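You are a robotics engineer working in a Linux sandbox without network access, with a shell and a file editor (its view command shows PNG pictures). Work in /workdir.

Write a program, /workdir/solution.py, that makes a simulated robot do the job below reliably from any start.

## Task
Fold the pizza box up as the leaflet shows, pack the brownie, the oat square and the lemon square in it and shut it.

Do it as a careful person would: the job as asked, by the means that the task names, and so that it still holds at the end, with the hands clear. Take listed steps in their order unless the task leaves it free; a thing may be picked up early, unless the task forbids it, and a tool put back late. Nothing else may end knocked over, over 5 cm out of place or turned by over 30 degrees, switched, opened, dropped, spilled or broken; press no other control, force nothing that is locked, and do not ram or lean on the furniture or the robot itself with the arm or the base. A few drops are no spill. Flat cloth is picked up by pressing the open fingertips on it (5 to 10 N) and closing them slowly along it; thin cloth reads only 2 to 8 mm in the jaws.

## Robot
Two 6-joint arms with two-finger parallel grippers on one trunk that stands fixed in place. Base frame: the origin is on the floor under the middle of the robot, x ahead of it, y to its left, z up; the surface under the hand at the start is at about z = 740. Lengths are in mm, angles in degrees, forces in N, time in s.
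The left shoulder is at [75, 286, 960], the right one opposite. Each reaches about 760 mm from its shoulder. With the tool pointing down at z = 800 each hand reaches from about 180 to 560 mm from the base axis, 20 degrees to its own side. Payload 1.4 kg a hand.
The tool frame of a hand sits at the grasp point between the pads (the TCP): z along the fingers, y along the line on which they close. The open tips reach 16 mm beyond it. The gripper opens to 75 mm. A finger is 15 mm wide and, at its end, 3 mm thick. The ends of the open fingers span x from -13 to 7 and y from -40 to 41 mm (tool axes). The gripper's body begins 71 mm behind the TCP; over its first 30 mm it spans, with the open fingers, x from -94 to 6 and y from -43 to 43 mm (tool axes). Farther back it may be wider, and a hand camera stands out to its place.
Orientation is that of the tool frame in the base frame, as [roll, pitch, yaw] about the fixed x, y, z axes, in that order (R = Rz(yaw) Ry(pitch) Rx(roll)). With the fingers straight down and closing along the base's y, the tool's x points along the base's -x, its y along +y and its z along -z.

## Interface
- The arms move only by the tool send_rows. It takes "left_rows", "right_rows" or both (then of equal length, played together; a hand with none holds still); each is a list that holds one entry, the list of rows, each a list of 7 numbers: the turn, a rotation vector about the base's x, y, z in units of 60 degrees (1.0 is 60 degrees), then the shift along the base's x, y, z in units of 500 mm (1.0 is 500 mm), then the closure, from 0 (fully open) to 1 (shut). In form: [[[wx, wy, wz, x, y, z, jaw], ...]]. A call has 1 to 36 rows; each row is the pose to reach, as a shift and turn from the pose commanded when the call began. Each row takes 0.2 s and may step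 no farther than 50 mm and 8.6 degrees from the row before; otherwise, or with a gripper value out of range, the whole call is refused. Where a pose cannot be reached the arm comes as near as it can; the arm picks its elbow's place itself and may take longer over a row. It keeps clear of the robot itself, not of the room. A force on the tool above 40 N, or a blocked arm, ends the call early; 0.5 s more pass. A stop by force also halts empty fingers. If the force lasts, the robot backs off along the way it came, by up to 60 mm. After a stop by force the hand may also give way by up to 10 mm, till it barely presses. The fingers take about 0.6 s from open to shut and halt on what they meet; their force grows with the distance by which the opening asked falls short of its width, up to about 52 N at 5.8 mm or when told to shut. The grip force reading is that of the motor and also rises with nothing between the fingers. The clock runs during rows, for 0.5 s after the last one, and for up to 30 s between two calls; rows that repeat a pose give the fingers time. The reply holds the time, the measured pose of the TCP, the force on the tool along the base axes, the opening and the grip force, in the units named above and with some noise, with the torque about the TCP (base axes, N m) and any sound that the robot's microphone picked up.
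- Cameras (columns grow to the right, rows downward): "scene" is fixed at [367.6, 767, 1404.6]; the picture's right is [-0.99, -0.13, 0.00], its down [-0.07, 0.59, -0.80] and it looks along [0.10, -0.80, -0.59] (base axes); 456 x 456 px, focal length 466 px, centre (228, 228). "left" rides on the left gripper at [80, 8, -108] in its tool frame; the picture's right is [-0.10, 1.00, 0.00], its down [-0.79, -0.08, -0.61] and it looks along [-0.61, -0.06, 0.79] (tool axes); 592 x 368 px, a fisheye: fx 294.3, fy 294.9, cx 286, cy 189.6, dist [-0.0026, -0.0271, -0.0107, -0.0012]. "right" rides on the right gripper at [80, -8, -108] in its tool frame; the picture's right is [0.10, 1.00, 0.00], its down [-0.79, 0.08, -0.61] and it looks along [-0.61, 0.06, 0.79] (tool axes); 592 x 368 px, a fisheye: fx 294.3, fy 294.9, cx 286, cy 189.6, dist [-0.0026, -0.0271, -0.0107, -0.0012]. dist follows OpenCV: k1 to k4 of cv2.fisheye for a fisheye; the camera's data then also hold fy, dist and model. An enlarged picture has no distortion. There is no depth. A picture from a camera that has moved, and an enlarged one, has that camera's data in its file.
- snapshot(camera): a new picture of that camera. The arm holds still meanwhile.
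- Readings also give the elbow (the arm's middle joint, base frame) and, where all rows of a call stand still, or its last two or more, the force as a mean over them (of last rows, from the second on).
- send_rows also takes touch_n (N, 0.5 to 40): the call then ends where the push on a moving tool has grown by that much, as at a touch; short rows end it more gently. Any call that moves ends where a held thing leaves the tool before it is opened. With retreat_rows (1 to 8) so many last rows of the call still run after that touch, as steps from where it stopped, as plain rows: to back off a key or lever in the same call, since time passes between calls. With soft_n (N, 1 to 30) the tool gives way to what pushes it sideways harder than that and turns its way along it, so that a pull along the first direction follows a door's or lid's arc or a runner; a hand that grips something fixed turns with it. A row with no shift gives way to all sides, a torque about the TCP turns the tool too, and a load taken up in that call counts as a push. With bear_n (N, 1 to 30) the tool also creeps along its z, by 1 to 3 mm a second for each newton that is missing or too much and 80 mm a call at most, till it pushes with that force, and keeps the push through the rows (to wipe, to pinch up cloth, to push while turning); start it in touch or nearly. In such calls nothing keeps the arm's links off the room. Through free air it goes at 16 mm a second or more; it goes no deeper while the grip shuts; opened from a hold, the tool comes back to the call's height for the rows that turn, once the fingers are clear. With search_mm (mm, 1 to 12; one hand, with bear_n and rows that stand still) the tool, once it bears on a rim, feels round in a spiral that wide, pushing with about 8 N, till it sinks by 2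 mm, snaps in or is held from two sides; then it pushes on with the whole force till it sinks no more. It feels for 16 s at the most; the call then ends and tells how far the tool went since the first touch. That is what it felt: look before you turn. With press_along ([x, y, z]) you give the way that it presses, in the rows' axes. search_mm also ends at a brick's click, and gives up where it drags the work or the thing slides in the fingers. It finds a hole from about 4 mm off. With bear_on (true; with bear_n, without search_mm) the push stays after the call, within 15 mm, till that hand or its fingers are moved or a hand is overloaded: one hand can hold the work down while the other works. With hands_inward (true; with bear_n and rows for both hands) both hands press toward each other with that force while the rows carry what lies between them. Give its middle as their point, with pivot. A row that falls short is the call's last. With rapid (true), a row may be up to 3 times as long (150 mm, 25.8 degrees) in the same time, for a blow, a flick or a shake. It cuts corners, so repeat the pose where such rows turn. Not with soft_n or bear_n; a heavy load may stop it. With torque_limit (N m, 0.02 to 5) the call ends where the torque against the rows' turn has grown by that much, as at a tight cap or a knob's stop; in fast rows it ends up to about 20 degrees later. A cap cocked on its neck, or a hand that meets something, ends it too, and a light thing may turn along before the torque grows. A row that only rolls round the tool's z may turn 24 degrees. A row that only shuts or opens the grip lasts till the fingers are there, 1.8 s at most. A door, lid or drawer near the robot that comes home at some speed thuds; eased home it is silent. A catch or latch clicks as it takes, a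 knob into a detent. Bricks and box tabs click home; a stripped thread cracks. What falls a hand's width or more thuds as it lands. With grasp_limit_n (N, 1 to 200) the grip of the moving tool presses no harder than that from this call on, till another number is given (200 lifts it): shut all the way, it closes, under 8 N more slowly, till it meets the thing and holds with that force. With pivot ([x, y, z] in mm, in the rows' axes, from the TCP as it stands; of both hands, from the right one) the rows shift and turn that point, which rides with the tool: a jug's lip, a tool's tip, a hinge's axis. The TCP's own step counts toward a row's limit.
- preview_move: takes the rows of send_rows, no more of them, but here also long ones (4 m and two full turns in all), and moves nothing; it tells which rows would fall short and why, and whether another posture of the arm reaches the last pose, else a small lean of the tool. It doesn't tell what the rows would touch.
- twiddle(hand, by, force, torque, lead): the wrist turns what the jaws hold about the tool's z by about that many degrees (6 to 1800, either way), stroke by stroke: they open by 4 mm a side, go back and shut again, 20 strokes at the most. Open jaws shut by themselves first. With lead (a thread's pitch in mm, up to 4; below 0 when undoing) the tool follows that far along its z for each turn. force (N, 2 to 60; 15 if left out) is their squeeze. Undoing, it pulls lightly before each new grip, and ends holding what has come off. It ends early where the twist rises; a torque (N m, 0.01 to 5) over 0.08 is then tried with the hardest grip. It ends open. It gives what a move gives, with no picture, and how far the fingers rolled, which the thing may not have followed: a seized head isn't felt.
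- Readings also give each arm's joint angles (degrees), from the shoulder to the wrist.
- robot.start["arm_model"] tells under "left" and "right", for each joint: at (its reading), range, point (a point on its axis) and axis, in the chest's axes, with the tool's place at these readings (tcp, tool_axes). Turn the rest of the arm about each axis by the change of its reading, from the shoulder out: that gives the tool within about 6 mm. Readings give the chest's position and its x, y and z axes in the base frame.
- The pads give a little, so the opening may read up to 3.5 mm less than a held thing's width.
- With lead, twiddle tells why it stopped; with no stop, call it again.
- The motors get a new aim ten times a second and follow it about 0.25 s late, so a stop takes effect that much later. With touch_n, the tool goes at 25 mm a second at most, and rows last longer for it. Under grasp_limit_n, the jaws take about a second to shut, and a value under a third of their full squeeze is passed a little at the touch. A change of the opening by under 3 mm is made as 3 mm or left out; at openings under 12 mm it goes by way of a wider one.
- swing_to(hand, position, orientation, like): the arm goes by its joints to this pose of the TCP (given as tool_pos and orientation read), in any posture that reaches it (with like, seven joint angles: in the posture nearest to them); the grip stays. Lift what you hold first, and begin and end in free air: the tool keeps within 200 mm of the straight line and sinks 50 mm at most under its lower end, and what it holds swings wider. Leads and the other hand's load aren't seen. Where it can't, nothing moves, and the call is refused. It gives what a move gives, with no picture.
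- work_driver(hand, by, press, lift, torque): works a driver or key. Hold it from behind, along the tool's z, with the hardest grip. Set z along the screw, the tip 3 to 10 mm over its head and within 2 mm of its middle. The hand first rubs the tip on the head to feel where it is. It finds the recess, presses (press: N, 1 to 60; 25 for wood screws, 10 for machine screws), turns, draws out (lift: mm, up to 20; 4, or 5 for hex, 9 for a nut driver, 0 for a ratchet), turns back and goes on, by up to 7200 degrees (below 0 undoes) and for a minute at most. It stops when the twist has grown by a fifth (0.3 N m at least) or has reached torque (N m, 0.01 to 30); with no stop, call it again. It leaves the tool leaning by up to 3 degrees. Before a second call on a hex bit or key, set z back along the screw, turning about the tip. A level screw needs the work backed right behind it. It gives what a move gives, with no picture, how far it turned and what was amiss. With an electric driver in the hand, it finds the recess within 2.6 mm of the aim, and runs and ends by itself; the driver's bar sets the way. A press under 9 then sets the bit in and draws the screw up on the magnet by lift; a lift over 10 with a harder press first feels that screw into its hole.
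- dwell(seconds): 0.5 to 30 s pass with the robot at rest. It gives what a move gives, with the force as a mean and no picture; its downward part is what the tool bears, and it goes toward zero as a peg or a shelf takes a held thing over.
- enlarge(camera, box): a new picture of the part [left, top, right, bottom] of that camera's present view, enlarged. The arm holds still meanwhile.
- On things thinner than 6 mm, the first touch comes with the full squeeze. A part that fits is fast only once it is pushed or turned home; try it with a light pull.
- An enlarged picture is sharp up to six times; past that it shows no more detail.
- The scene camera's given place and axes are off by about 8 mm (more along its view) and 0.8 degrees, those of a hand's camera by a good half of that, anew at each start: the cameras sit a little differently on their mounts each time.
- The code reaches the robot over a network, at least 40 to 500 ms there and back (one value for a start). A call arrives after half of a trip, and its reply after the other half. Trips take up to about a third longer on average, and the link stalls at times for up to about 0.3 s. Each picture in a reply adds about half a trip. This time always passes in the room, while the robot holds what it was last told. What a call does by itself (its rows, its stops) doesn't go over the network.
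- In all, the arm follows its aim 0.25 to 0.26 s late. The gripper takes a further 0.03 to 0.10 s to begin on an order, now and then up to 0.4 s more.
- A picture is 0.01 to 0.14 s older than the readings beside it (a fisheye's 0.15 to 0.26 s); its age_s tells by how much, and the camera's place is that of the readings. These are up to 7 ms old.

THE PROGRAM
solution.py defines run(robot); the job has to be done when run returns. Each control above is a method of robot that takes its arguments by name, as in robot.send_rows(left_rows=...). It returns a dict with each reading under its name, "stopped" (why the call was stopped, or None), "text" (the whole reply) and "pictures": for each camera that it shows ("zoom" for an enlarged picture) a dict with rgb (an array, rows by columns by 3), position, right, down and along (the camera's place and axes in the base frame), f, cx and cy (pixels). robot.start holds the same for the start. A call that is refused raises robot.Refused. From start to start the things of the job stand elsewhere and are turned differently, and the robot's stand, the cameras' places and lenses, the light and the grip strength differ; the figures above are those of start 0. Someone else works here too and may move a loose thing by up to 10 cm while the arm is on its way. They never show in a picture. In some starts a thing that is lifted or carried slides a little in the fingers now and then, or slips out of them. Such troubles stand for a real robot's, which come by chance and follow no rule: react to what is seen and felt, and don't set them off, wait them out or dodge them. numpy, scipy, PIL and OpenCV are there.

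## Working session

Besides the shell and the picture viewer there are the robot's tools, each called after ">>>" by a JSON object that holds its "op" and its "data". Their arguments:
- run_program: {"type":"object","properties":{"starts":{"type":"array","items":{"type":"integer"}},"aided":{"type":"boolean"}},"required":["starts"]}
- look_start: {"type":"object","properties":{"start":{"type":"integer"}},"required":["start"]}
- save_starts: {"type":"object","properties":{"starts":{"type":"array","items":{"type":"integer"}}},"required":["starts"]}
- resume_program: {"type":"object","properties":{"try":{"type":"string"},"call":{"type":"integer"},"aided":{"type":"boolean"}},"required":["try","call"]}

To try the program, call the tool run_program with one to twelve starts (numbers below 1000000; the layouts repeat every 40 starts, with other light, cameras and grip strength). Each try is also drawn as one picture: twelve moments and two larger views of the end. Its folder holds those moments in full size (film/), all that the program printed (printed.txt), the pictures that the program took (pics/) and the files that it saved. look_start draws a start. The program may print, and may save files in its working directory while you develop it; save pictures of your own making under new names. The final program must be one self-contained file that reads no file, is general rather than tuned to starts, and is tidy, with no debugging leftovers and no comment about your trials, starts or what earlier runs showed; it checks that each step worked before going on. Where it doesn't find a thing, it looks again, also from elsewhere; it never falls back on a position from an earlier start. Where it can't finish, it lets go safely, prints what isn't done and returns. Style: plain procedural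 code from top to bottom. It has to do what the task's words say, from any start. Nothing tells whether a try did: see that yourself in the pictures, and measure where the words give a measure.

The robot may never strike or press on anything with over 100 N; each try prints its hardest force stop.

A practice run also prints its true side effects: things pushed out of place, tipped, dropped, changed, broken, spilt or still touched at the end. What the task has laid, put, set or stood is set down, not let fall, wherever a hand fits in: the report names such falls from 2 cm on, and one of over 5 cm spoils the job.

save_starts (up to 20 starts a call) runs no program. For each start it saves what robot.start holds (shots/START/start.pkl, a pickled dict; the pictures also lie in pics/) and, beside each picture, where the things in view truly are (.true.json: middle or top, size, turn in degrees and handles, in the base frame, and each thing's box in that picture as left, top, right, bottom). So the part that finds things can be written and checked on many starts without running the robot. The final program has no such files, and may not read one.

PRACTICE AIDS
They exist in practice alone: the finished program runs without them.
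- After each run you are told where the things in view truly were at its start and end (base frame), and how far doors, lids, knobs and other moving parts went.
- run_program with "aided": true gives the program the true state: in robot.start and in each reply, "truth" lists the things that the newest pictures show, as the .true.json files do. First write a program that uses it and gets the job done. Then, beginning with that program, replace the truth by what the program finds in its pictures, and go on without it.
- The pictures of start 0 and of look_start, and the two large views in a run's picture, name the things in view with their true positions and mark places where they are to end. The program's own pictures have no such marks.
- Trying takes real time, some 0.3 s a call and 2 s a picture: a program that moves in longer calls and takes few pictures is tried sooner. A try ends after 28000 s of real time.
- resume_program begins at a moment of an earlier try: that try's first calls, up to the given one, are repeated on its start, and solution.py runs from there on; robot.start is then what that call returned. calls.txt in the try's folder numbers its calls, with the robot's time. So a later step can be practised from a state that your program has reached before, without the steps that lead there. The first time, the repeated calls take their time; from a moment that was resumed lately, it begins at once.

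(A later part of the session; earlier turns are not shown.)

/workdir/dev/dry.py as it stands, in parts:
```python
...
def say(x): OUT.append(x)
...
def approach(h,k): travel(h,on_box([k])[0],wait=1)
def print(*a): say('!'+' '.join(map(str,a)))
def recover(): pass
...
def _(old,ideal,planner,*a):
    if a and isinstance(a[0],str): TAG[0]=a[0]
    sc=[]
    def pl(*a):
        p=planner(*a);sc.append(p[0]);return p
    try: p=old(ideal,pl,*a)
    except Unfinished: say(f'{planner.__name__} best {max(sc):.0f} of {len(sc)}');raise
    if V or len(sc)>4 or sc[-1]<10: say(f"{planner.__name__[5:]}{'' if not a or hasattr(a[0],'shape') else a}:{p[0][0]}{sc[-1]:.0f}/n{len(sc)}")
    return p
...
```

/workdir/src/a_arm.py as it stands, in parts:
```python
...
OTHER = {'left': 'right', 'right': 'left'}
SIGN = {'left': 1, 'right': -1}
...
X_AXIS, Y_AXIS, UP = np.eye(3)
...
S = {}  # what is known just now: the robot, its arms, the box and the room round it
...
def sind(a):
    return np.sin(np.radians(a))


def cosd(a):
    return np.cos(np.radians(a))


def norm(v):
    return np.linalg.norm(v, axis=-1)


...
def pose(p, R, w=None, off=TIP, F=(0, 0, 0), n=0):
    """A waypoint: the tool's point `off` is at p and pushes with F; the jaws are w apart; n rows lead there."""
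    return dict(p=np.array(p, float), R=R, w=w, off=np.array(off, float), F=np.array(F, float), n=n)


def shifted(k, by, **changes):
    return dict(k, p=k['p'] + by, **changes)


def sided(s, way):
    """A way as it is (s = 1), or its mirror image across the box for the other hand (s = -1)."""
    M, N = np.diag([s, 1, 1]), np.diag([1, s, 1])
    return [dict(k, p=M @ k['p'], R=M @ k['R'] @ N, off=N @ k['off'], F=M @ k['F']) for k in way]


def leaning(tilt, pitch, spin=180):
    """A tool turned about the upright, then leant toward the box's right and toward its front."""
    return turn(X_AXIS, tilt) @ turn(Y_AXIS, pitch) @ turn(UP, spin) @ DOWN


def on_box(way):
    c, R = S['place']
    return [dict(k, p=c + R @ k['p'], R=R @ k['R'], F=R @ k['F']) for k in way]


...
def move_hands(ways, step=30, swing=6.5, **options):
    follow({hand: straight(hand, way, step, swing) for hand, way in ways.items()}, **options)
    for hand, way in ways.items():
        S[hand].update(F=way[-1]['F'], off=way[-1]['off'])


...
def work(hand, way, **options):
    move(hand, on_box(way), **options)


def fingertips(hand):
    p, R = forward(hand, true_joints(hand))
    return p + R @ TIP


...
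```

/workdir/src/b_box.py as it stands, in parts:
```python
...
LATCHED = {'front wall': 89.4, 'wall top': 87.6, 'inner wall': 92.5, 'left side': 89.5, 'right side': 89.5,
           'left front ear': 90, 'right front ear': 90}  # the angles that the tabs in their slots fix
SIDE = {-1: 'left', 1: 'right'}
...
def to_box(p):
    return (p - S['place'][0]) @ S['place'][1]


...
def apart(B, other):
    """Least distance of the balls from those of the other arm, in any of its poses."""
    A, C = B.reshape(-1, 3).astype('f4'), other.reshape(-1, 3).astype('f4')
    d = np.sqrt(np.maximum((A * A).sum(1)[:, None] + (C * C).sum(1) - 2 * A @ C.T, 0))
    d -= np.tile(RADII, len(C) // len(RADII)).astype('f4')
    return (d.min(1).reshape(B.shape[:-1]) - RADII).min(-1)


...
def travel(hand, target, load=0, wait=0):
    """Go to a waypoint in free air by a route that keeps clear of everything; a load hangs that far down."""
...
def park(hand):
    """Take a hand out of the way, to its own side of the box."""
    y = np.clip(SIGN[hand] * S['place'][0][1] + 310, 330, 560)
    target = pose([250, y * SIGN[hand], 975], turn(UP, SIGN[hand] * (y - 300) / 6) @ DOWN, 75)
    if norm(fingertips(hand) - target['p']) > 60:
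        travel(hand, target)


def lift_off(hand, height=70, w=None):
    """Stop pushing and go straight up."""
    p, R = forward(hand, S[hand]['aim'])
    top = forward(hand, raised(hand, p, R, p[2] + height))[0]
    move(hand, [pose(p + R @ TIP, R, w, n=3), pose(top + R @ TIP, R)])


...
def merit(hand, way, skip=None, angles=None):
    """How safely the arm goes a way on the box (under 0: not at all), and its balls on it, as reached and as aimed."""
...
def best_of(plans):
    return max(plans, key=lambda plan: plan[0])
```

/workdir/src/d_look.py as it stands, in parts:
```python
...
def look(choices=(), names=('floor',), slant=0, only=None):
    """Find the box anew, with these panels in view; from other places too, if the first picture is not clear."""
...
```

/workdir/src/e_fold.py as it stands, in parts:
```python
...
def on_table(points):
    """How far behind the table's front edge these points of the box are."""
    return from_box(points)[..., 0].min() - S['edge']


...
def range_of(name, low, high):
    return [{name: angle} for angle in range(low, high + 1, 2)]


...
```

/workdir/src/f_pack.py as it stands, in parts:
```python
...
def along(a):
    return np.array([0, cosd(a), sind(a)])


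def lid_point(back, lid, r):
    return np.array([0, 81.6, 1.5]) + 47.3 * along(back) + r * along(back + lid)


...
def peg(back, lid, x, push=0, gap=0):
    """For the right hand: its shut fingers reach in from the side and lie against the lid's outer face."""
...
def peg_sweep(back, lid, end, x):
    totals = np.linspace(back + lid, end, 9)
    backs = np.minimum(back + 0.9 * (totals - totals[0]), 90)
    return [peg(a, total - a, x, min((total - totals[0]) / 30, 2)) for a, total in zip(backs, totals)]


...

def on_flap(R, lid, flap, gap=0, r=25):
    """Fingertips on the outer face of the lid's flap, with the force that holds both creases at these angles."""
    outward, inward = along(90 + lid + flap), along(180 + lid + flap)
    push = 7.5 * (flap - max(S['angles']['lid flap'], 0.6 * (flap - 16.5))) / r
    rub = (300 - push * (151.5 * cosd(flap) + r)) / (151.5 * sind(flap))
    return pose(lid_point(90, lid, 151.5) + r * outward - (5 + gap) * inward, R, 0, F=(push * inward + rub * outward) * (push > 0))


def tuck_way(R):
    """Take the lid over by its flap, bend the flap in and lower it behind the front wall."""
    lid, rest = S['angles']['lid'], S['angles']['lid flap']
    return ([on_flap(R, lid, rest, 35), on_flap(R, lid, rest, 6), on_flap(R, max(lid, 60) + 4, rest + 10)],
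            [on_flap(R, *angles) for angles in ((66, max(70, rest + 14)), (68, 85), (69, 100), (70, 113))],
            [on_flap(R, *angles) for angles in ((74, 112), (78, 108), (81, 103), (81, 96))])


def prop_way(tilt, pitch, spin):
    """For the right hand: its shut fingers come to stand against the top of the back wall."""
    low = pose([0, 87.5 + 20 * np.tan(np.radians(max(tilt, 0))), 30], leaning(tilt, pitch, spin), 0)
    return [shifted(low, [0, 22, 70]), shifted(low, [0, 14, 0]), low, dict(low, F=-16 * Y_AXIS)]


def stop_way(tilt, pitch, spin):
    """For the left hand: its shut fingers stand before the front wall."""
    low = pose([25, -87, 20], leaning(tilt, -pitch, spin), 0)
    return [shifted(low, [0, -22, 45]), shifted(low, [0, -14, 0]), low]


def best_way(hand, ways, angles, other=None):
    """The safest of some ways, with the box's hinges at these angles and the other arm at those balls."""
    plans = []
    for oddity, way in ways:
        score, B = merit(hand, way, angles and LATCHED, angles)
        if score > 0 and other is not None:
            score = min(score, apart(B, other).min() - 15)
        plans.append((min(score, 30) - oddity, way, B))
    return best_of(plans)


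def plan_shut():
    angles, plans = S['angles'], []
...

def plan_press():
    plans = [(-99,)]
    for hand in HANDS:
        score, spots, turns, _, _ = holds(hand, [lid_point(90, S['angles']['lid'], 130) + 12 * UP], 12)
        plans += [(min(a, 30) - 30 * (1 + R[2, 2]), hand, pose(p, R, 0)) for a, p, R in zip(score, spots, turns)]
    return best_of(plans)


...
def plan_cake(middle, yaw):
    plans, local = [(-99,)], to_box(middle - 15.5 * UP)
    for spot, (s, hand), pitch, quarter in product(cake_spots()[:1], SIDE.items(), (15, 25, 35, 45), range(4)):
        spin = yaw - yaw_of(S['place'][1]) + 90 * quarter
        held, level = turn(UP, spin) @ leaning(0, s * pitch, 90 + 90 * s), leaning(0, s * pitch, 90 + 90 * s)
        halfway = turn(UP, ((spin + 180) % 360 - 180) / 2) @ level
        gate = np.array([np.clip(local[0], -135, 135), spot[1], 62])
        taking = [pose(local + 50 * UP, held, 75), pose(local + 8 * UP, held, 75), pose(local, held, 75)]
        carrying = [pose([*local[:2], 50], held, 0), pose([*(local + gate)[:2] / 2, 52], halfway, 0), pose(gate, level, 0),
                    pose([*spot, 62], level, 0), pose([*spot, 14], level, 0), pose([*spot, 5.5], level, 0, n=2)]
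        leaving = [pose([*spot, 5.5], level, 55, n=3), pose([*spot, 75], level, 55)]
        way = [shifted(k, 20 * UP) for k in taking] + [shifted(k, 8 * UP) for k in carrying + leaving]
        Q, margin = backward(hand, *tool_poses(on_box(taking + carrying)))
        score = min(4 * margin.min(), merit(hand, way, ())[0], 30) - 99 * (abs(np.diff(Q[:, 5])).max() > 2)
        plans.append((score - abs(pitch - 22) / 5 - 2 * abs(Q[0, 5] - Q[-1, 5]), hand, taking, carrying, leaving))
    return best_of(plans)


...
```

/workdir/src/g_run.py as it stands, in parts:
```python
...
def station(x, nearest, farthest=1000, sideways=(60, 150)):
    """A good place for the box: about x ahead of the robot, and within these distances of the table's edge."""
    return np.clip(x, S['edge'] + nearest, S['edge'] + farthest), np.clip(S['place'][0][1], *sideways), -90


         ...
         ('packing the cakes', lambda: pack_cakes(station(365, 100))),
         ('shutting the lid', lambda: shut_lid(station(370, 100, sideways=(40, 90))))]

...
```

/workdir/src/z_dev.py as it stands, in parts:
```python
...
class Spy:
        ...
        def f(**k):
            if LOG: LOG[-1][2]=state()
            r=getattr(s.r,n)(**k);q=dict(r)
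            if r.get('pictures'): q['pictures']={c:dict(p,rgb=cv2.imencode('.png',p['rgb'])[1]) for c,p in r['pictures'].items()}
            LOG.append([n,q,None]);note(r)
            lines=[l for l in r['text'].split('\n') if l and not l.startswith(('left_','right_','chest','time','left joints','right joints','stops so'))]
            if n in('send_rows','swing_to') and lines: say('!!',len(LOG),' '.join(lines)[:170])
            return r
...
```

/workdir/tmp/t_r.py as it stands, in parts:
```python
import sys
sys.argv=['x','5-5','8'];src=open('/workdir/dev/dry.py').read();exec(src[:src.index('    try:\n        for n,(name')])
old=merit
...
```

```bash
cd /workdir && python3 - <<'E'
p='src/f_pack.py';s=open(p).read()
s=s.replace("[shifted(k, 20 * UP) for k in taking]","[shifted(k, 32 * UP) for k in taking]")
a=s.index('def on_flap');b=s.index('def plan_press')
s=s[:a]+'''def on_flap(R, lid, flap, gap=0, r=25):
    """Fingertips on the outer face of the lid's flap, with the force that holds both creases at these angles."""
    outward, inward = along(90 + lid + flap), along(180 + lid + flap)
    push = 7.5 * (flap - max(S['angles']['lid flap'], 0.6 * (flap - 16.5))) / r
    rub = (300 - push * (151.5 * cosd(flap) + r)) / (151.5 * sind(flap))
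    return pose(lid_point(90, lid, 151.5) + r * outward - (5 + gap) * inward + 32 * X_AXIS, R, 0,
                F=(push * inward + rub * outward) * (push > 0))


def tuck_way(tilt, pitch, spin):
    """For the left hand: take the lid over by its flap, bend the flap in, lower it behind the front wall and leave."""
    R, lid, rest = leaning(tilt, -pitch, spin), S['angles']['lid'], S['angles']['lid flap']
    way = [on_flap(R, lid, rest, 35), on_flap(R, lid, rest, 6), on_flap(R, max(lid, 60) + 4, rest + 10)]
    way += [on_flap(R, *angles) for angles in ((66, max(70, rest + 14)), (68, 85), (69, 100), (70, 113),
                                               (74, 112), (78, 108), (81, 103), (81, 96))]
    return way + [dict(way[-1], F=-3 * UP), shifted(way[-1], [0, -10, 3], F=0 * UP), shifted(way[-1], [0, -14, 30], F=0 * UP)]


def prop_way(tilt, pitch, spin):
    """For the right hand: its shut fingers come to stand against the top of the back wall."""
    low = pose([32, 87.5 + 20 * np.tan(np.radians(tilt)), 30], leaning(tilt, pitch, spin), 0)
    return [shifted(low, [0, 18, 60]), shifted(low, [0, 12, 0]), low, dict(low, F=-16 * Y_AXIS)]


def stop_way(tilt, pitch, spin):
    """For the left hand: its shut fingers stand before the front wall."""
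    low = pose([25, -87, 20], leaning(tilt, -pitch, spin), 0)
    return [shifted(low, [0, -22, 45]), shifted(low, [0, -14, 0]), low]


def best_lean(hand, s, make, tilts, pitches, other, angles=None):
    """The best lean for a way, the first ones preferred, with the other arm at those balls and the box at these angles."""
    plans = []
    for lean in product(tilts, pitches, (180, 0)):
        score, B = merit(hand, sided(s, make(*lean)), angles and LATCHED, angles)
        if score > 0 and other is not None:
            score = min(score, apart(B, other).min() - 12)
        plans.append((min(score, 30) - 1.5 * tilts.index(lean[0]) - pitches.index(lean[1]), lean, B))
    return best_of(plans)


def plan_shut():
    angles, plans = S['angles'], []
    sweep = peg_sweep(angles['back wall'], angles['lid'], 132, 25) + [peg(90, lid, 25, 2) for lid in (48, 54, 60)]
    first = peg(angles['back wall'], angles['lid'], 25, gap=12)
    sweep = [shifted(first, 78 * X_AXIS), first] + [dict(k, F=k['F'] - 0.5 * norm(k['F']) * UP) for k in sweep[1:]]
    S['angles'] = dict(angles, **{'back wall': 90, 'lid': 60})
    for s, hand in SIDE.items():
        score, B = merit(hand, sided(s, sweep))
        if score < 0:
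            plans.append((score,))
            continue
        stop = best_lean(OTHER[hand], s, stop_way, (24, 18, 32, 12), (24, 12, 36, 0), B[-6:-3], dict(S['angles'], lid=42))
        prop = best_lean(hand, s, prop_way, (0, 10, 20, 30), (15, 28, 40, 0), None)
        tuck = best_lean(OTHER[hand], s, tuck_way, (42, 36, 48, 30), (12, 0, 24, 36),
                         None if prop[2] is None else np.vstack([B[-1:], prop[2][2:]]))
        plans.append((min(score, stop[0], prop[0], tuck[0], on_table([0, -90, 0])), hand, sweep, stop[1], prop[1], tuck[1]))
    S['angles'] = angles
    return best_of(plans)


def tuck_in(hand, sweep, stop, prop, tuck):
    """One hand brings the lid down and then props the box from behind, while the other tucks the flap in."""
    front, s = OTHER[hand], -SIGN[hand]
    pegs, stops, props = (sided(s, way) for way in (sweep, stop_way(*stop), prop_way(*prop)[:3]))
    park(hand)
    approach(front, stops[0])
    work(front, stops[1:])
    travel(hand, on_box(pegs)[0])
    work(hand, pegs[1:-3])
    work(front, stops[1::-1])
    S['angles'].update({'back wall': 90, 'lid': 42})
    park(front)
    work(hand, pegs[-3:])
    S['angles']['lid'] = 60
    look([range_of('lid', 44, 76), range_of('lid flap', 20, 76)], slant=20, only=front)
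    tucks, closer = sided(s, tuck_way(*tuck)), np.zeros(3)
    travel(front, on_box(tucks)[0])
    work(front, tucks[1:3], step=12)
    S['angles']['lid'] += 4
    lift_off(hand, 40)
    travel(hand, on_box(props)[0])
    work(hand, props[1:])

    def squeeze(way):
        move_hands({front: on_box([shifted(k, closer, n=3) for k in way]),
                    hand: on_box([shifted(props[-1], -closer * Y_AXIS, F=-k['F'] * Y_AXIS, n=3) for k in way])}, wait=1)

    squeeze(tucks[3:7])
    for _ in range(3):
        tip, rear = to_box(fingertips(front)) - tucks[6]['p'], to_box(fingertips(hand)) - props[-1]['p']
        closer = np.clip(closer + [0, 1.2 * (rear[1] - tip[1]), -0.8 * tip[2]], -20, 20)
        squeeze(tucks[6:7])
    squeeze(tucks[7:11])
    closer = closer * UP
    squeeze(tucks[11:])
    work(hand, props[1::-1])
    S['angles'].update({'lid': 79, 'lid flap': 92})


'''+s[b:]
open(p,'w').write(s)
p='src/g_run.py';s=open(p).read()
s=s.replace("station(370, 100, sideways=(40, 90))","station(380, 100, sideways=(40, 110))")
open(p,'w').write(s)
p='dev/dry.py';s=open(p).read()
s=s.replace("def print(*a): say('!'+' '.join(map(str,a)))","def print(*a): say('!'+' '.join(map(str,a))+'@'+','.join(f'{f.name}:{f.lineno}' for f in traceback.extract_tb(a[-1].__traceback__)[1:-1]) if isinstance(a[-1],Exception) else str(a))")
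s=s.replace("if V or len(sc)>4 or sc[-1]<10:","sc.append(max(sc) if len(sc)>=60 else sc[-1])\n    if V or len(sc)>5 or sc[-1]<10:")
open(p,'w').write(s)
E
(dev/dry.py 6-9 $(seq 0 2 39) > tmp/d0.txt & dev/dry.py 6-9 $(seq 1 2 39) > tmp/d1.txt; wait) ; cat tmp/d0.txt tmp/d1.txt | sed 's/?pack_cakes.carry_cake:. room-[0-9]* apart[0-9]* //g; s/^\(\[[0-9]*\]\) [^|]*/\1/' | cut -c1-230
```

```text
Still running in the background as job /tmp/bash_jobs.1000/0ca54c7623af (pid 8166).
```

```bash
ls /tmp/bash_jobs.1000/0ca54c7623af; cat /tmp/bash_jobs.1000/0ca54c7623af/rc 2>/dev/null; cd /workdir; cat tmp/d0.txt | cut -c1-260 | head -60; echo; cat tmp/d1.txt | cut -c1-260 | head -60; ps aux | grep dry | head
```

```text
pid
stderr
stdout
waiter
[0] 409,74,-52 e275 |6 drag>360,89,-102 cake:r6/n121 ?pack_cakes.carry_cake:r room-6 apart517 ?pack_cakes.carry_cake:r room-6 apart517 drag>375,74,-90 ?pack_cakes.carry_cake:r room-6 apart518 ?pack_cakes.carry_cake:r room-6 apart519 cake:r9/n2 ?pack_cakes.carr
[2] 385,136,-58 e225 |6 drag>350,151,-102 cake:r6/n63 ?pack_cakes.carry_cake:r room-6 apart460 ?pack_cakes.carry_cake:r room-6 apart460 ?pack_cakes.carry_cake:r room-6 apart502 ?pack_cakes.carry_cake:r room-6 apart502 ?pack_cakes.carry_cake:r room-0 apart232 ?
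[4] 369,217,-87 e225 |6 cake:r7/n61 ?pack_cakes.carry_cake:r room-6 apart499 ?pack_cakes.carry_cake:r room-6 apart499 ?pack_cakes.carry_cake:r room-0 apart231 drag>365,150,-90 ?pack_cakes.carry_cake:r room-6 apart495 ?pack_cakes.carry_cake:r room-6 apart495 ?p
[6] 326,218,-101 e125 |6 cake:l7/n33 ?pack_cakes.carry_cake:l room-6 apart222 ?pack_cakes.carry_cake:l room-6 apart231 drag>365,165,-90 ?pack_cakes.carry_cake:r room-6 apart451 ?pack_cakes.carry_cake:r room-6 apart454 ?pack_cakes.carry_cake:r room-0 apart230 ?
[8] 405,111,-84 e225 |6 cake:r6/n61 ?pack_cakes.carry_cake:r room-6 apart486 ?pack_cakes.carry_cake:r room-6 apart486 drag>365,111,-90 ?pack_cakes.carry_cake:r room-6 apart484 ?pack_cakes.carry_cake:r room-6 apart484 ?pack_cakes.carry_cake:r room-0 apart229 ca
[10] 360,176,-114 e175 |6 cake:r6/n29 ?pack_cakes.carry_cake:r room-6 apart403 ?pack_cakes.carry_cake:r room-6 apart415 drag>365,150,-90 ?pack_cakes.carry_cake:r room-6 apart486 ?pack_cakes.carry_cake:r room-6 apart499 ?pack_cakes.carry_cake:r room-0 apart230 
[12] 458,67,-74 e175 |6 drag>380,52,-78 cake:r6/n63 ?pack_cakes.carry_cake:r room-6 apart452 ?pack_cakes.carry_cake:r room-6 apart478 drag>365,67,-90 ?pack_cakes.carry_cake:r room-6 apart525 ?pack_cakes.carry_cake:r room-6 apart525 cake:r9/n2 ?pack_cakes.carry
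[14] 330,206,-62 e175 |6 drag>365,150,-90 cake:r7/n62 ?pack_cakes.carry_cake:r room-6 apart406 ?pack_cakes.carry_cake:r room-6 apart430 ?pack_cakes.carry_cake:r room-6 apart478 ?pack_cakes.carry_cake:r room-6 apart485 ?pack_cakes.carry_cake:r room-0 apart230 c
[16] 381,128,-97 e175 |6 cake:r6/n61 ?pack_cakes.carry_cake:r room-6 apart481 ?pack_cakes.carry_cake:r room-6 apart481 ?pack_cakes.carry_cake:r room-6 apart476 ?pack_cakes.carry_cake:r room-6 apart478 ?pack_cakes.carry_cake:r room-0 apart242 ?pack_cakes.carry_
[18] 446,228,-88 e275 |6 drag>405,150,-90 cake:r6/n63 ?pack_cakes.carry_cake:r room-6 apart425 ?pack_cakes.carry_cake:r room-6 apart452 drag>375,150,-90 ?pack_cakes.carry_cake:r room-6 apart489 ?pack_cakes.carry_cake:r room-6 apart493 ?pack_cakes.carry_cake:r 
[20] 339,153,-100 e225 |6 plan_cake best -5 of 60 UNFINISHED the arms do not reach the box t27 cpu2
[22] 295,7,-78 e125 |6 drag>380,30,-78 cake:r6/n65 ?pack_cakes.carry_cake:r room-6 apart450 ?pack_cakes.carry_cake:r room-6 apart472 drag>365,60,-90 ?pack_cakes.carry_cake:r room-6 apart532 ?pack_cakes.carry_cake:r room-6 apart534 cake:r9/n2 ?pack_cakes.carry_
[24] 378,63,-122 e125 |6 drag>365,33,-78 cake:r7/n63 ?pack_cakes.carry_cake:r room-6 apart451 ?pack_cakes.carry_cake:r room-6 apart477 ?carry_cake.travel:l room21 apart9 ?pack_cakes.carry_cake:l room-6 apart18 ?pack_cakes.carry_cake:l room-6 apart29 ?pack_cake
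[26] 379,68,-85 e275 |6 cake:r6/n2 ?pack_cakes.carry_cake:r room-6 apart485 ?pack_cakes.carry_cake:r room-6 apart504 ?pack_cakes.carry_cake:r room-6 apart517 ?pack_cakes.carry_cake:r room-6 apart517 ?pack_cakes.carry_cake:r room-6 apart529 ?pack_cakes.carry_ca

[1] 383,165,-89 e225 |6 cake:r5/n61 ?pack_cakes.carry_cake:r room-6 apart489 ?pack_cakes.carry_cake:r room-6 apart489 cake:r9/n2 ?pack_cakes.carry_cake:r room-6 apart504 ?pack_cakes.carry_cake:r room-6 apart504 ?pack_cakes.carry_cake:r room-1 apart252 cake:r10
[3] 342,179,-86 e175 |6 cake:r6/n61 ?pack_cakes.carry_cake:r room-6 apart424 ?pack_cakes.carry_cake:r room-6 apart424 ?pack_cakes.carry_cake:r room-6 apart481 ?pack_cakes.carry_cake:r room-6 apart481 ?pack_cakes.carry_cake:r room-0 apart220 cake:r10/n3 ?pack_c
[5] 356,114,-95 e225 |6 cake:r6/n2 ?pack_cakes.carry_cake:r room-6 apart482 ?pack_cakes.carry_cake:r room-6 apart492 ?pack_cakes.carry_cake:r room-6 apart514 ?pack_cakes.carry_cake:r room-6 apart514 cake:r10/n2 ?pack_cakes.carry_cake:r room-6 apart531 ?pack_ca
[7] 330,112,-57 e175 |6 drag>365,112,-102 cake:r7/n63 ?pack_cakes.carry_cake:r room-6 apart433 ?pack_cakes.carry_cake:r room-6 apart459 drag>365,112,-90 ?pack_cakes.carry_cake:r room-6 apart503 ?pack_cakes.carry_cake:r room-6 apart503 ?pack_cakes.carry_cake:r 
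[9] 440,198,-76 e175 |6 drag>350,195,-102 cake:r6/n64 ?pack_cakes.carry_cake:r room-6 apart421 ?pack_cakes.carry_cake:r room-6 apart423 ?pack_cakes.carry_cake:r room-6 apart398 ?pack_cakes.carry_cake:r room-6 apart403 ?pack_cakes.carry_cake:r room-0 apart233 d
[11] 385,216,-100 e175 |6 cake:l6/n61 ?pack_cakes.carry_cake:l room-6 apart260 ?pack_cakes.carry_cake:l room-6 apart273 drag>365,120,-90 cake:r12/n7 ?pack_cakes.carry_cake:r room-6 apart478 ?pack_cakes.carry_cake:r room-6 apart478 cake:r10/n2 ?pack_cakes.carry
[13] 309,126,-96 e125 |6 cake:r7/n61 ?pack_cakes.carry_cake:r room-6 apart377 ?pack_cakes.carry_cake:r room-6 apart405 cake:l7/n61 ?pack_cakes.carry_cake:l room-15 apart96 ?pack_cakes.carry_cake:l room-15 apart106 ?pack_cakes.carry_cake:l room-10 apart95 drag>
[15] 402,86,-104 e175 |6 cake:r6/n61 ?pack_cakes.carry_cake:r room-6 apart522 ?pack_cakes.carry_cake:r room-6 apart523 drag>365,86,-90 ?pack_cakes.carry_cake:r room-6 apart523 ?pack_cakes.carry_cake:r room-6 apart523 cake:r9/n2 ?pack_cakes.carry_cake:r room-6 
[17] 313,240,-108 e125 |6 drag>350,165,-78 cake:r7/n63 ?pack_cakes.carry_cake:r room-6 apart481 ?pack_cakes.carry_cake:r room-6 apart481 drag>365,150,-90 ?pack_cakes.carry_cake:r room-6 apart515 ?pack_cakes.carry_cake:r room-6 apart515 ?pack_cakes.carry_cake:r
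[19] 318,107,-108 e125 |6 drag>350,77,-78 cake:l6/n121 ?pack_cakes.carry_cake:l room-6 apart52 ?pack_cakes.carry_cake:l room-6 apart69 drag>365,107,-90 ?pack_cakes.carry_cake:r room-6 apart493 ?pack_cakes.carry_cake:r room-6 apart502 cake:l10/n2 ?pack_cakes.ca
[21] 422,178,-94 e225 |6 drag>380,135,-78 cake:r6/n121 ?pack_cakes.carry_cake:r room-6 apart443 ?pack_cakes.carry_cake:r room-6 apart460 ?pack_cakes.carry_cake:r room-6 apart516 ?pack_cakes.carry_cake:r room-6 apart516 ?pack_cakes.carry_cake:r room-0 apart228 
[23] 390,170,-94 e225 |6 cake:r6/n61 ?pack_cakes.carry_cake:r room-6 apart417 ?pack_cakes.carry_cake:r room-6 apart443 cake:r9/n3 ?pack_cakes.carry_cake:r room-6 apart513 ?pack_cakes.carry_cake:r room-6 apart537 ?pack_cakes.carry_cake:r room-1 apart258 cake:r9
[25] 349,78,-112 e175 |6 cake:r6/n19 ?pack_cakes.carry_cake:r room-6 apart461 ?pack_cakes.carry_cake:r room-6 apart488 drag>365,78,-90 ?pack_cakes.carry_cake:r room-6 apart500 ?pack_cakes.carry_cake:r room-6 apart507 ?pack_cakes.carry_cake:r room-6 apart520 ?p
[27] 269,170,-92 e125 |6 drag>395,165,-90 cake:l7/n63 ?pack_cakes.carry_cake:l room-6 apart279 ?pack_cakes.carry_cake:l room-6 apart299 drag>365,150,-90 ?pack_cakes.carry_cake:r room-6 apart474 ?pack_cakes.carry_cake:r room-6 apart492 ?pack_cakes.carry_cake:r 
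[29] 326,95,-100 e275 |6 cake:r6/n61 ?pack_cakes.carry_cake:r room-6 apart472 ?pack_cakes.carry_cake:r room-6 apart493 drag>375,95,-90 ?pack_cakes.carry_cake:r room-6 apart525 ?pack_cakes.carry_cake:r room-6 apart526 cake:r9/n2 ?pack_cakes.carry_cake:r room-6 
[31] 345,261,-98 e175 |6 cake:r6/n61 ?pack_cakes.carry_cake:r room-6 apart432 ?pack_cakes.carry_cake:r room-6 apart433 ?pack_cakes.carry_cake:r room-0 apart177 drag>350,165,-90 ?pack_cakes.carry_cake:r room-6 apart469 ?pack_cakes.carry_cake:r room-6 apart469 ?
[33] 437,148,-97 e225 |6 drag>350,163,-78 cake:r3/n121 ?pack_cakes.carry_cake:r room-6 apart500 ?pack_cakes.carry_cake:r room-6 apart501 ?pack_cakes.carry_cake:r room-0 apart246 drag>365,148,-90 ?pack_cakes.carry_cake:r room-6 apart516 ?pack_cakes.carry_cake:r
[35] 308,80,-92 e125 |6 cake:r6/n61 ?pack_cakes.carry_cake:r room-6 apart408 ?pack_cakes.carry_cake:r room-6 apart417 drag>365,80,-90 ?pack_cakes.carry_cake:r room-6 apart486 ?pack_cakes.carry_cake:r room-6 apart500 ?pack_cakes.carry_cake:r room-6 apart526 ?pa
[37] 324,88,-127 e125 |6 drag>380,28,-90 cake:r7/n65 ?pack_cakes.carry_cake:r room-6 apart401 ?pack_cakes.carry_cake:r room-6 apart428 drag>365,88,-90 ?pack_cakes.carry_cake:r room-6 apart516 ?pack_cakes.carry_cake:r room-6 apart516 ?pack_cakes.carry_cake:r ro
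agent     8202  0.0  0.0   4320  2688 ?        S    15:54   0:00 grep dry
```

```bash
cd /workdir; wc -l src/*.py; cat src/a_arm.py
```

```text
  285 src/a_arm.py
  256 src/b_box.py
  253 src/c_see.py
  163 src/d_look.py
  410 src/e_fold.py
  301 src/f_pack.py
   47 src/g_run.py
  133 src/z_dev.py
 1848 total
"""Fold the pizza box as its leaflet shows, pack the three cakes in it and shut it.

Lengths are in mm, forces in N. The box frame has its origin on the table under the middle of the
box's floor, x across the box and y toward the lid.
"""
from itertools import product

import cv2
import numpy as np
from scipy.ndimage import map_coordinates
from scipy.optimize import least_squares
from scipy.spatial import cKDTree
from scipy.spatial.transform import Rotation

HANDS = ('left', 'right')
OTHER = {'left': 'right', 'right': 'left'}
SIGN = {'left': 1, 'right': -1}
TABLE = 740.0
X_AXIS, Y_AXIS, UP = np.eye(3)
DOWN = np.diag([-1.0, 1.0, -1.0])
S = {}  # what is known just now: the robot, its arms, the box and the room round it


class Setback(Exception):
    """A move or a step did not go as planned."""


class Unfinished(Exception):
    """The job cannot be taken further."""


def sind(a):
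    return np.sin(np.radians(a))


def cosd(a):
    return np.cos(np.radians(a))


def norm(v):
    return np.linalg.norm(v, axis=-1)


def rot(w):
    w = np.asarray(w, float)
    return Rotation.from_rotvec(w.reshape(-1, 3)).as_matrix().reshape(w.shape[:-1] + (3, 3))


def turn(axis, degrees):
    return rot(np.radians(np.asarray(degrees, float))[..., None] * axis)


def rotvec(R):
    return Rotation.from_matrix(R.reshape(-1, 3, 3)).as_rotvec().reshape(R.shape[:-1])


def times(R, v):
    return (R @ np.asarray(v, float)[..., None])[..., 0]


def inverse(R):
    return np.swapaxes(R, -1, -2)


# ---------------------------------------------------------------- the arms

Q_ZERO = np.radians([0, 0, 90, 0, 90, 0])
Q_LOW = np.radians([-148, -88, 2, -88, 2, -118])
Q_HIGH = np.radians([173, 118, 175, 88, 178, 118])
JOINTS = np.array([[60, 0, 919.1], [80, 0, 960], [80, 0, 1224], [325, 0, 1284], [399, 0, 1284], [434.3, 0, 1284]])
TCP = np.array([565.3, 0, 1240])
TOOL = np.array([[0, 0, 1.0], [0, 1, 0], [-1, 0, 0]])
TIP = np.array([0, 0, 14.0])  # the fingertips in the tool frame
MASSES = [(1, 1.24, (80, 0, 1092)), (2, 0.85, (202.5, 0, 1254)), (3, 0.46, (362, 0, 1284)),
          (4, 0.35, (434.3, 0, 1284)), (5, 0.7, (480.3, 0, 1280))]  # link, kg, place
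STIFFNESS = np.array([80, 80, 80, 10, 10, 10.0])  # N m per radian
FRICTION = np.radians([0.45, 0.85, 0.55, 0.3, 0.45, 0.45])  # how far the joints trail their command
LASH = np.array([0.185, 0.03, 0.05, 0.05, 0.04, 0.08])  # how far they trail their reading, degrees
# Errors of an arm, as expected and their spread. Rows: the joints' offsets, their bend per N m of weight and their
# play under it (degrees), and the shift and turn of the camera on its mount.
ERRORS = np.array([[0, 0, 0, 0, 0, 0], [0, 0, 0.22, 0, 0, 0], [0, 0, 0, 0.2, 0.05, 0.35], [0, 0, 0, 0, 0, 0]])
ERROR_SPREAD = np.array([[0.7, 0.7, 0.7, 2, 2, 2], [0, 0, 0.03, 0, 0.3, 0], [0, 0, 0, 0.2, 0, 0.3],
                         [3, 3, 4, 0.35, 0.35, 0.35]])


def links(hand, q):
    """Turn and shift of each link, and the point and direction of each joint's axis."""
    s = SIGN[hand]
    axes = np.array([[0, 0, -s], [0, 1, 0], [0, 1, 0], [0, 1, 0], [0, 0, s], [-s, 0, 0]], float)
    turns = rot((q - Q_ZERO)[..., None] * axes)
    R, t, out = np.eye(3), np.array([0, 300.0 * s, 0]) + 0 * q[..., :3], []
    for i in range(6):
        point = R @ JOINTS[i] + t
        R = R @ turns[..., i, :, :]
        t = point - R @ JOINTS[i]
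        out.append((R, t, point, R @ axes[i]))
    return out


def forward(hand, q):
    R, t = links(hand, q)[5][:2]
    return R @ TCP + t, R @ TOOL


def backward(hand, p, R):
    """Joint angles for a tool pose, and their margin to the limits in degrees (below 0: out of reach)."""
    s = SIGN[hand]
    c = p + R @ [-44, 0, -166.3] - [60, 300 * s, 960]
    az = np.arctan2(c[..., 1], c[..., 0])
    ca, sa = np.cos(az)[..., None], np.sin(az)[..., None]
    M = R @ TOOL.T
    m0, m1 = ca * M[..., 0, :] + sa * M[..., 1, :], ca * M[..., 1, :] - sa * M[..., 0, :]
    pitch = (np.arctan2(-M[..., 2, 0], m0[..., 0]) + np.pi / 2) % (2 * np.pi) - np.pi / 2
    r, z = np.hypot(c[..., 0], c[..., 1]) - 20 - 74 * np.cos(pitch), c[..., 2] + 74 * np.sin(pitch)
    d = np.hypot(r, z)
    upper = np.arctan2(r, z) - np.arccos(np.clip((264 ** 2 + d * d - 252.24 ** 2) / (528 * d), -1, 1))
    fore = np.arctan2(r - 264 * np.sin(upper), z - 264 * np.cos(upper)) % (2 * np.pi) - np.radians(76.24)
    q = np.stack([-s * az, upper, fore - upper + np.pi / 2, pitch - fore,
                  np.pi / 2 + s * np.arcsin(np.clip(m1[..., 0], -1, 1)), -s * np.arctan2(-m1[..., 2], m1[..., 1])], -1)
    return q, np.minimum(np.degrees(np.minimum(q - Q_LOW, Q_HIGH - q)).min(-1), (514 - d) / 2)


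def torques(L, point, force):
    """Joint torques (N m) of a force at a point."""
    return np.stack([(np.cross(axis, point - at) * force).sum(-1) for _, _, at, axis in L], -1) / 1000


def weight_torques(hand, q):
    L = links(hand, q)
    return sum(torques(L, L[i][0] @ c + L[i][1], -9.81 * m * UP) * (np.arange(6) <= i) for i, m, c in MASSES)


def misreading(hand, q, lag=0.0, errors=None, load=0.0):
    """True minus read joint angles; `lag` is how far the readings are behind their command."""
    offset, bend, play, _ = S['errors'][hand] if errors is None else errors
    tau = weight_torques(hand, q) + load
    return np.radians(offset + bend * tau + play * np.tanh(tau / 0.05) - LASH * np.tanh(lag / 0.0026))


def read_joints(hand):
    R = Rotation.from_euler('xyz', S['reply'][hand + '_orientation'], degrees=True).as_matrix()
    return backward(hand, np.array(S['reply'][hand + '_tool_pos']), R)[0]


def true_joints(hand):
    q = read_joints(hand)
    lag = S[hand]['sent'] - q
    return q + misreading(hand, q, lag, load=-STIFFNESS * lag * S[hand]['F'].any())


def opening(hand):
    return S['reply'][hand + '_gripper_width']


def take_over(hand, w):
    """Go on from where the arm is read to be."""
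    q = read_joints(hand)
    S[hand] = dict(sent=q, aim=q + misreading(hand, q), lead=np.zeros(6), w=w, F=np.zeros(3), off=np.zeros(3))


# ---------------------------------------------------------------- moving

def pose(p, R, w=None, off=TIP, F=(0, 0, 0), n=0):
    """A waypoint: the tool's point `off` is at p and pushes with F; the jaws are w apart; n rows lead there."""
    return dict(p=np.array(p, float), R=R, w=w, off=np.array(off, float), F=np.array(F, float), n=n)


def shifted(k, by, **changes):
    return dict(k, p=k['p'] + by, **changes)


def sided(s, way):
    """A way as it is (s = 1), or its mirror image across the box for the other hand (s = -1)."""
    M, N = np.diag([s, 1, 1]), np.diag([1, s, 1])
    return [dict(k, p=M @ k['p'], R=M @ k['R'] @ N, off=N @ k['off'], F=M @ k['F']) for k in way]


def leaning(tilt, pitch, spin=180):
    """A tool turned about the upright, then leant toward the box's right and toward its front."""
    return turn(X_AXIS, tilt) @ turn(Y_AXIS, pitch) @ turn(UP, spin) @ DOWN


def on_box(way):
    c, R = S['place']
    return [dict(k, p=c + R @ k['p'], R=R @ k['R'], F=R @ k['F']) for k in way]


def tool_poses(way):
    return np.array([k['p'] - k['R'] @ k['off'] for k in way]), np.array([k['R'] for k in way])


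def send(jobs, **options):
    """Play rows of joint targets and openings, for one hand or both."""
    parts = 0
    for hand, rows in jobs.items():
        Q = np.vstack([S[hand]['sent'], rows[:, :6]])
        p, R = forward(hand, Q)
        parts = np.max([parts + 0 * rows[:, 0], norm(np.diff(p, axis=0)) / 44,
                        np.degrees(norm(rotvec(R[1:] @ inverse(R[:-1])))) / 7.8,
                        np.degrees(abs(np.diff(Q, axis=0))).max(1) / (5.5 if norm(S[hand]['F']) > 6 else 11)], 0)
    steps = np.concatenate([i + np.arange(1, m + 1) / m for i, m in enumerate(parts.astype(int) + 1)])
    fine = {hand: np.array([np.interp(steps, range(len(rows) + 1), np.r_[first, column]) for first, column
                            in zip(S[hand]['sent'], rows.T)] + [rows[np.ceil(steps - 1e-6).astype(int) - 1, 6]]).T
            for hand, rows in jobs.items()}
    for first in range(0, len(steps), 36):
        for hand in jobs:
            chunk = fine[hand][first:first + 36]
            (p0, R0), (p, R) = forward(hand, S[hand]['sent']), forward(hand, chunk[:, :6])
            table = np.c_[np.degrees(rotvec(R @ R0.T)) / 60, (p - p0) / 500, np.clip(1 - chunk[:, 6] / 75, 0, 1)]
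            options[hand + '_rows'] = [table.tolist()]
            S[hand].update(sent=chunk[-1, :6], w=chunk[-1, 6])
        S['reply'] = reply = S['robot'].send_rows(**options)
        if reply['stopped'] or 'out of reach' in reply['text']:
            for hand in jobs:
                take_over(hand, 0 if S[hand]['w'] == 0 else opening(hand))
                S[hand]['adrift'] = True
            raise Setback(reply['stopped'] or 'an arm fell short')


def follow(jobs, wait=0, **options):
    """Take the arms through true joint angles, allowing for misreading and friction."""
    rows = {}
    for hand, (Q, W, push) in jobs.items():
        arm, lead = S[hand], []
        for step in np.diff(np.vstack([arm['aim'], Q]), axis=0):
            arm['lead'] = np.clip(arm['lead'] + 3 * step, -FRICTION, FRICTION)
            lead.append(arm['lead'])
        aims = np.c_[np.clip(Q - misreading(hand, Q) + lead + push, Q_LOW + 0.02, Q_HIGH - 0.02), W]
        rows[hand], arm['aim'] = np.vstack([aims] + [aims[-1]] * wait), Q[-1]
    send(rows, **options)


def overshoot(hand, Q, point, force):
    """How far the soft joints must be aimed beyond Q to push with that force."""
    push = torques(links(hand, Q), point, force) / STIFFNESS
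    return push * np.minimum(1, 86 / (norm(forward(hand, Q + push)[0] - forward(hand, Q)[0]) + 1e-9))[..., None]


def straight(hand, way, step, swing):
    """Joint angles, openings and pushes that lead straight from waypoint to waypoint."""
    arm, rows = S[hand], []
    (p, R), w, F, off = forward(hand, arm['aim']), arm['w'], arm['F'], arm['off']
    for k in way:
        start, v = p + R @ k['off'], rotvec(k['R'] @ R.T)
        far = max(norm(k['p'] - start), norm(k['p'] - k['R'] @ k['off'] - p))
        n = k['n'] or int(max(far / step, np.degrees(norm(v)) / swing, norm(k['F'] - F) / 3.5)) + 1
        w = w if k['w'] is None else k['w']
        for t in np.arange(1, n + 1) / n:
            Rt, c = rot(v * t) @ R, start + (k['p'] - start) * t
            rows.append((c - Rt @ k['off'], Rt, w, c + Rt @ (off - k['off']) * (1 - t), F + (k['F'] - F) * t))
        p, R, F, off = rows[-1][0], rows[-1][1], k['F'], k['off']
    P, R, W, touch, forces = (np.array(column) for column in zip(*rows))
    Q, margin = backward(hand, P, R)
    if margin.min() < -1:
        raise Setback('a pose is beyond the %s arm' % hand)
    return Q, W, overshoot(hand, Q, touch, forces)


def move_hands(ways, step=30, swing=6.5, **options):
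    follow({hand: straight(hand, way, step, swing) for hand, way in ways.items()}, **options)
    for hand, way in ways.items():
        S[hand].update(F=way[-1]['F'], off=way[-1]['off'])


def move(hand, way, **options):
    move_hands({hand: way}, **options)


def work(hand, way, **options):
    move(hand, on_box(way), **options)


def fingertips(hand):
    p, R = forward(hand, true_joints(hand))
    return p + R @ TIP


def pushing(hand):
    """The force with which the tool pushes, from how far the joints stay behind their command."""
    q, trust = read_joints(hand), 1 / np.array([0.4, 1.3, 0.8, 0.1, 0.08, 0.08])
    p, R = forward(hand, q)
    J = torques(links(hand, q), p + R @ S[hand]['off'], np.eye(3)).T
    return np.linalg.lstsq(J * trust[:, None], STIFFNESS * (S[hand]['sent'] - q) * trust, rcond=None)[0]
```

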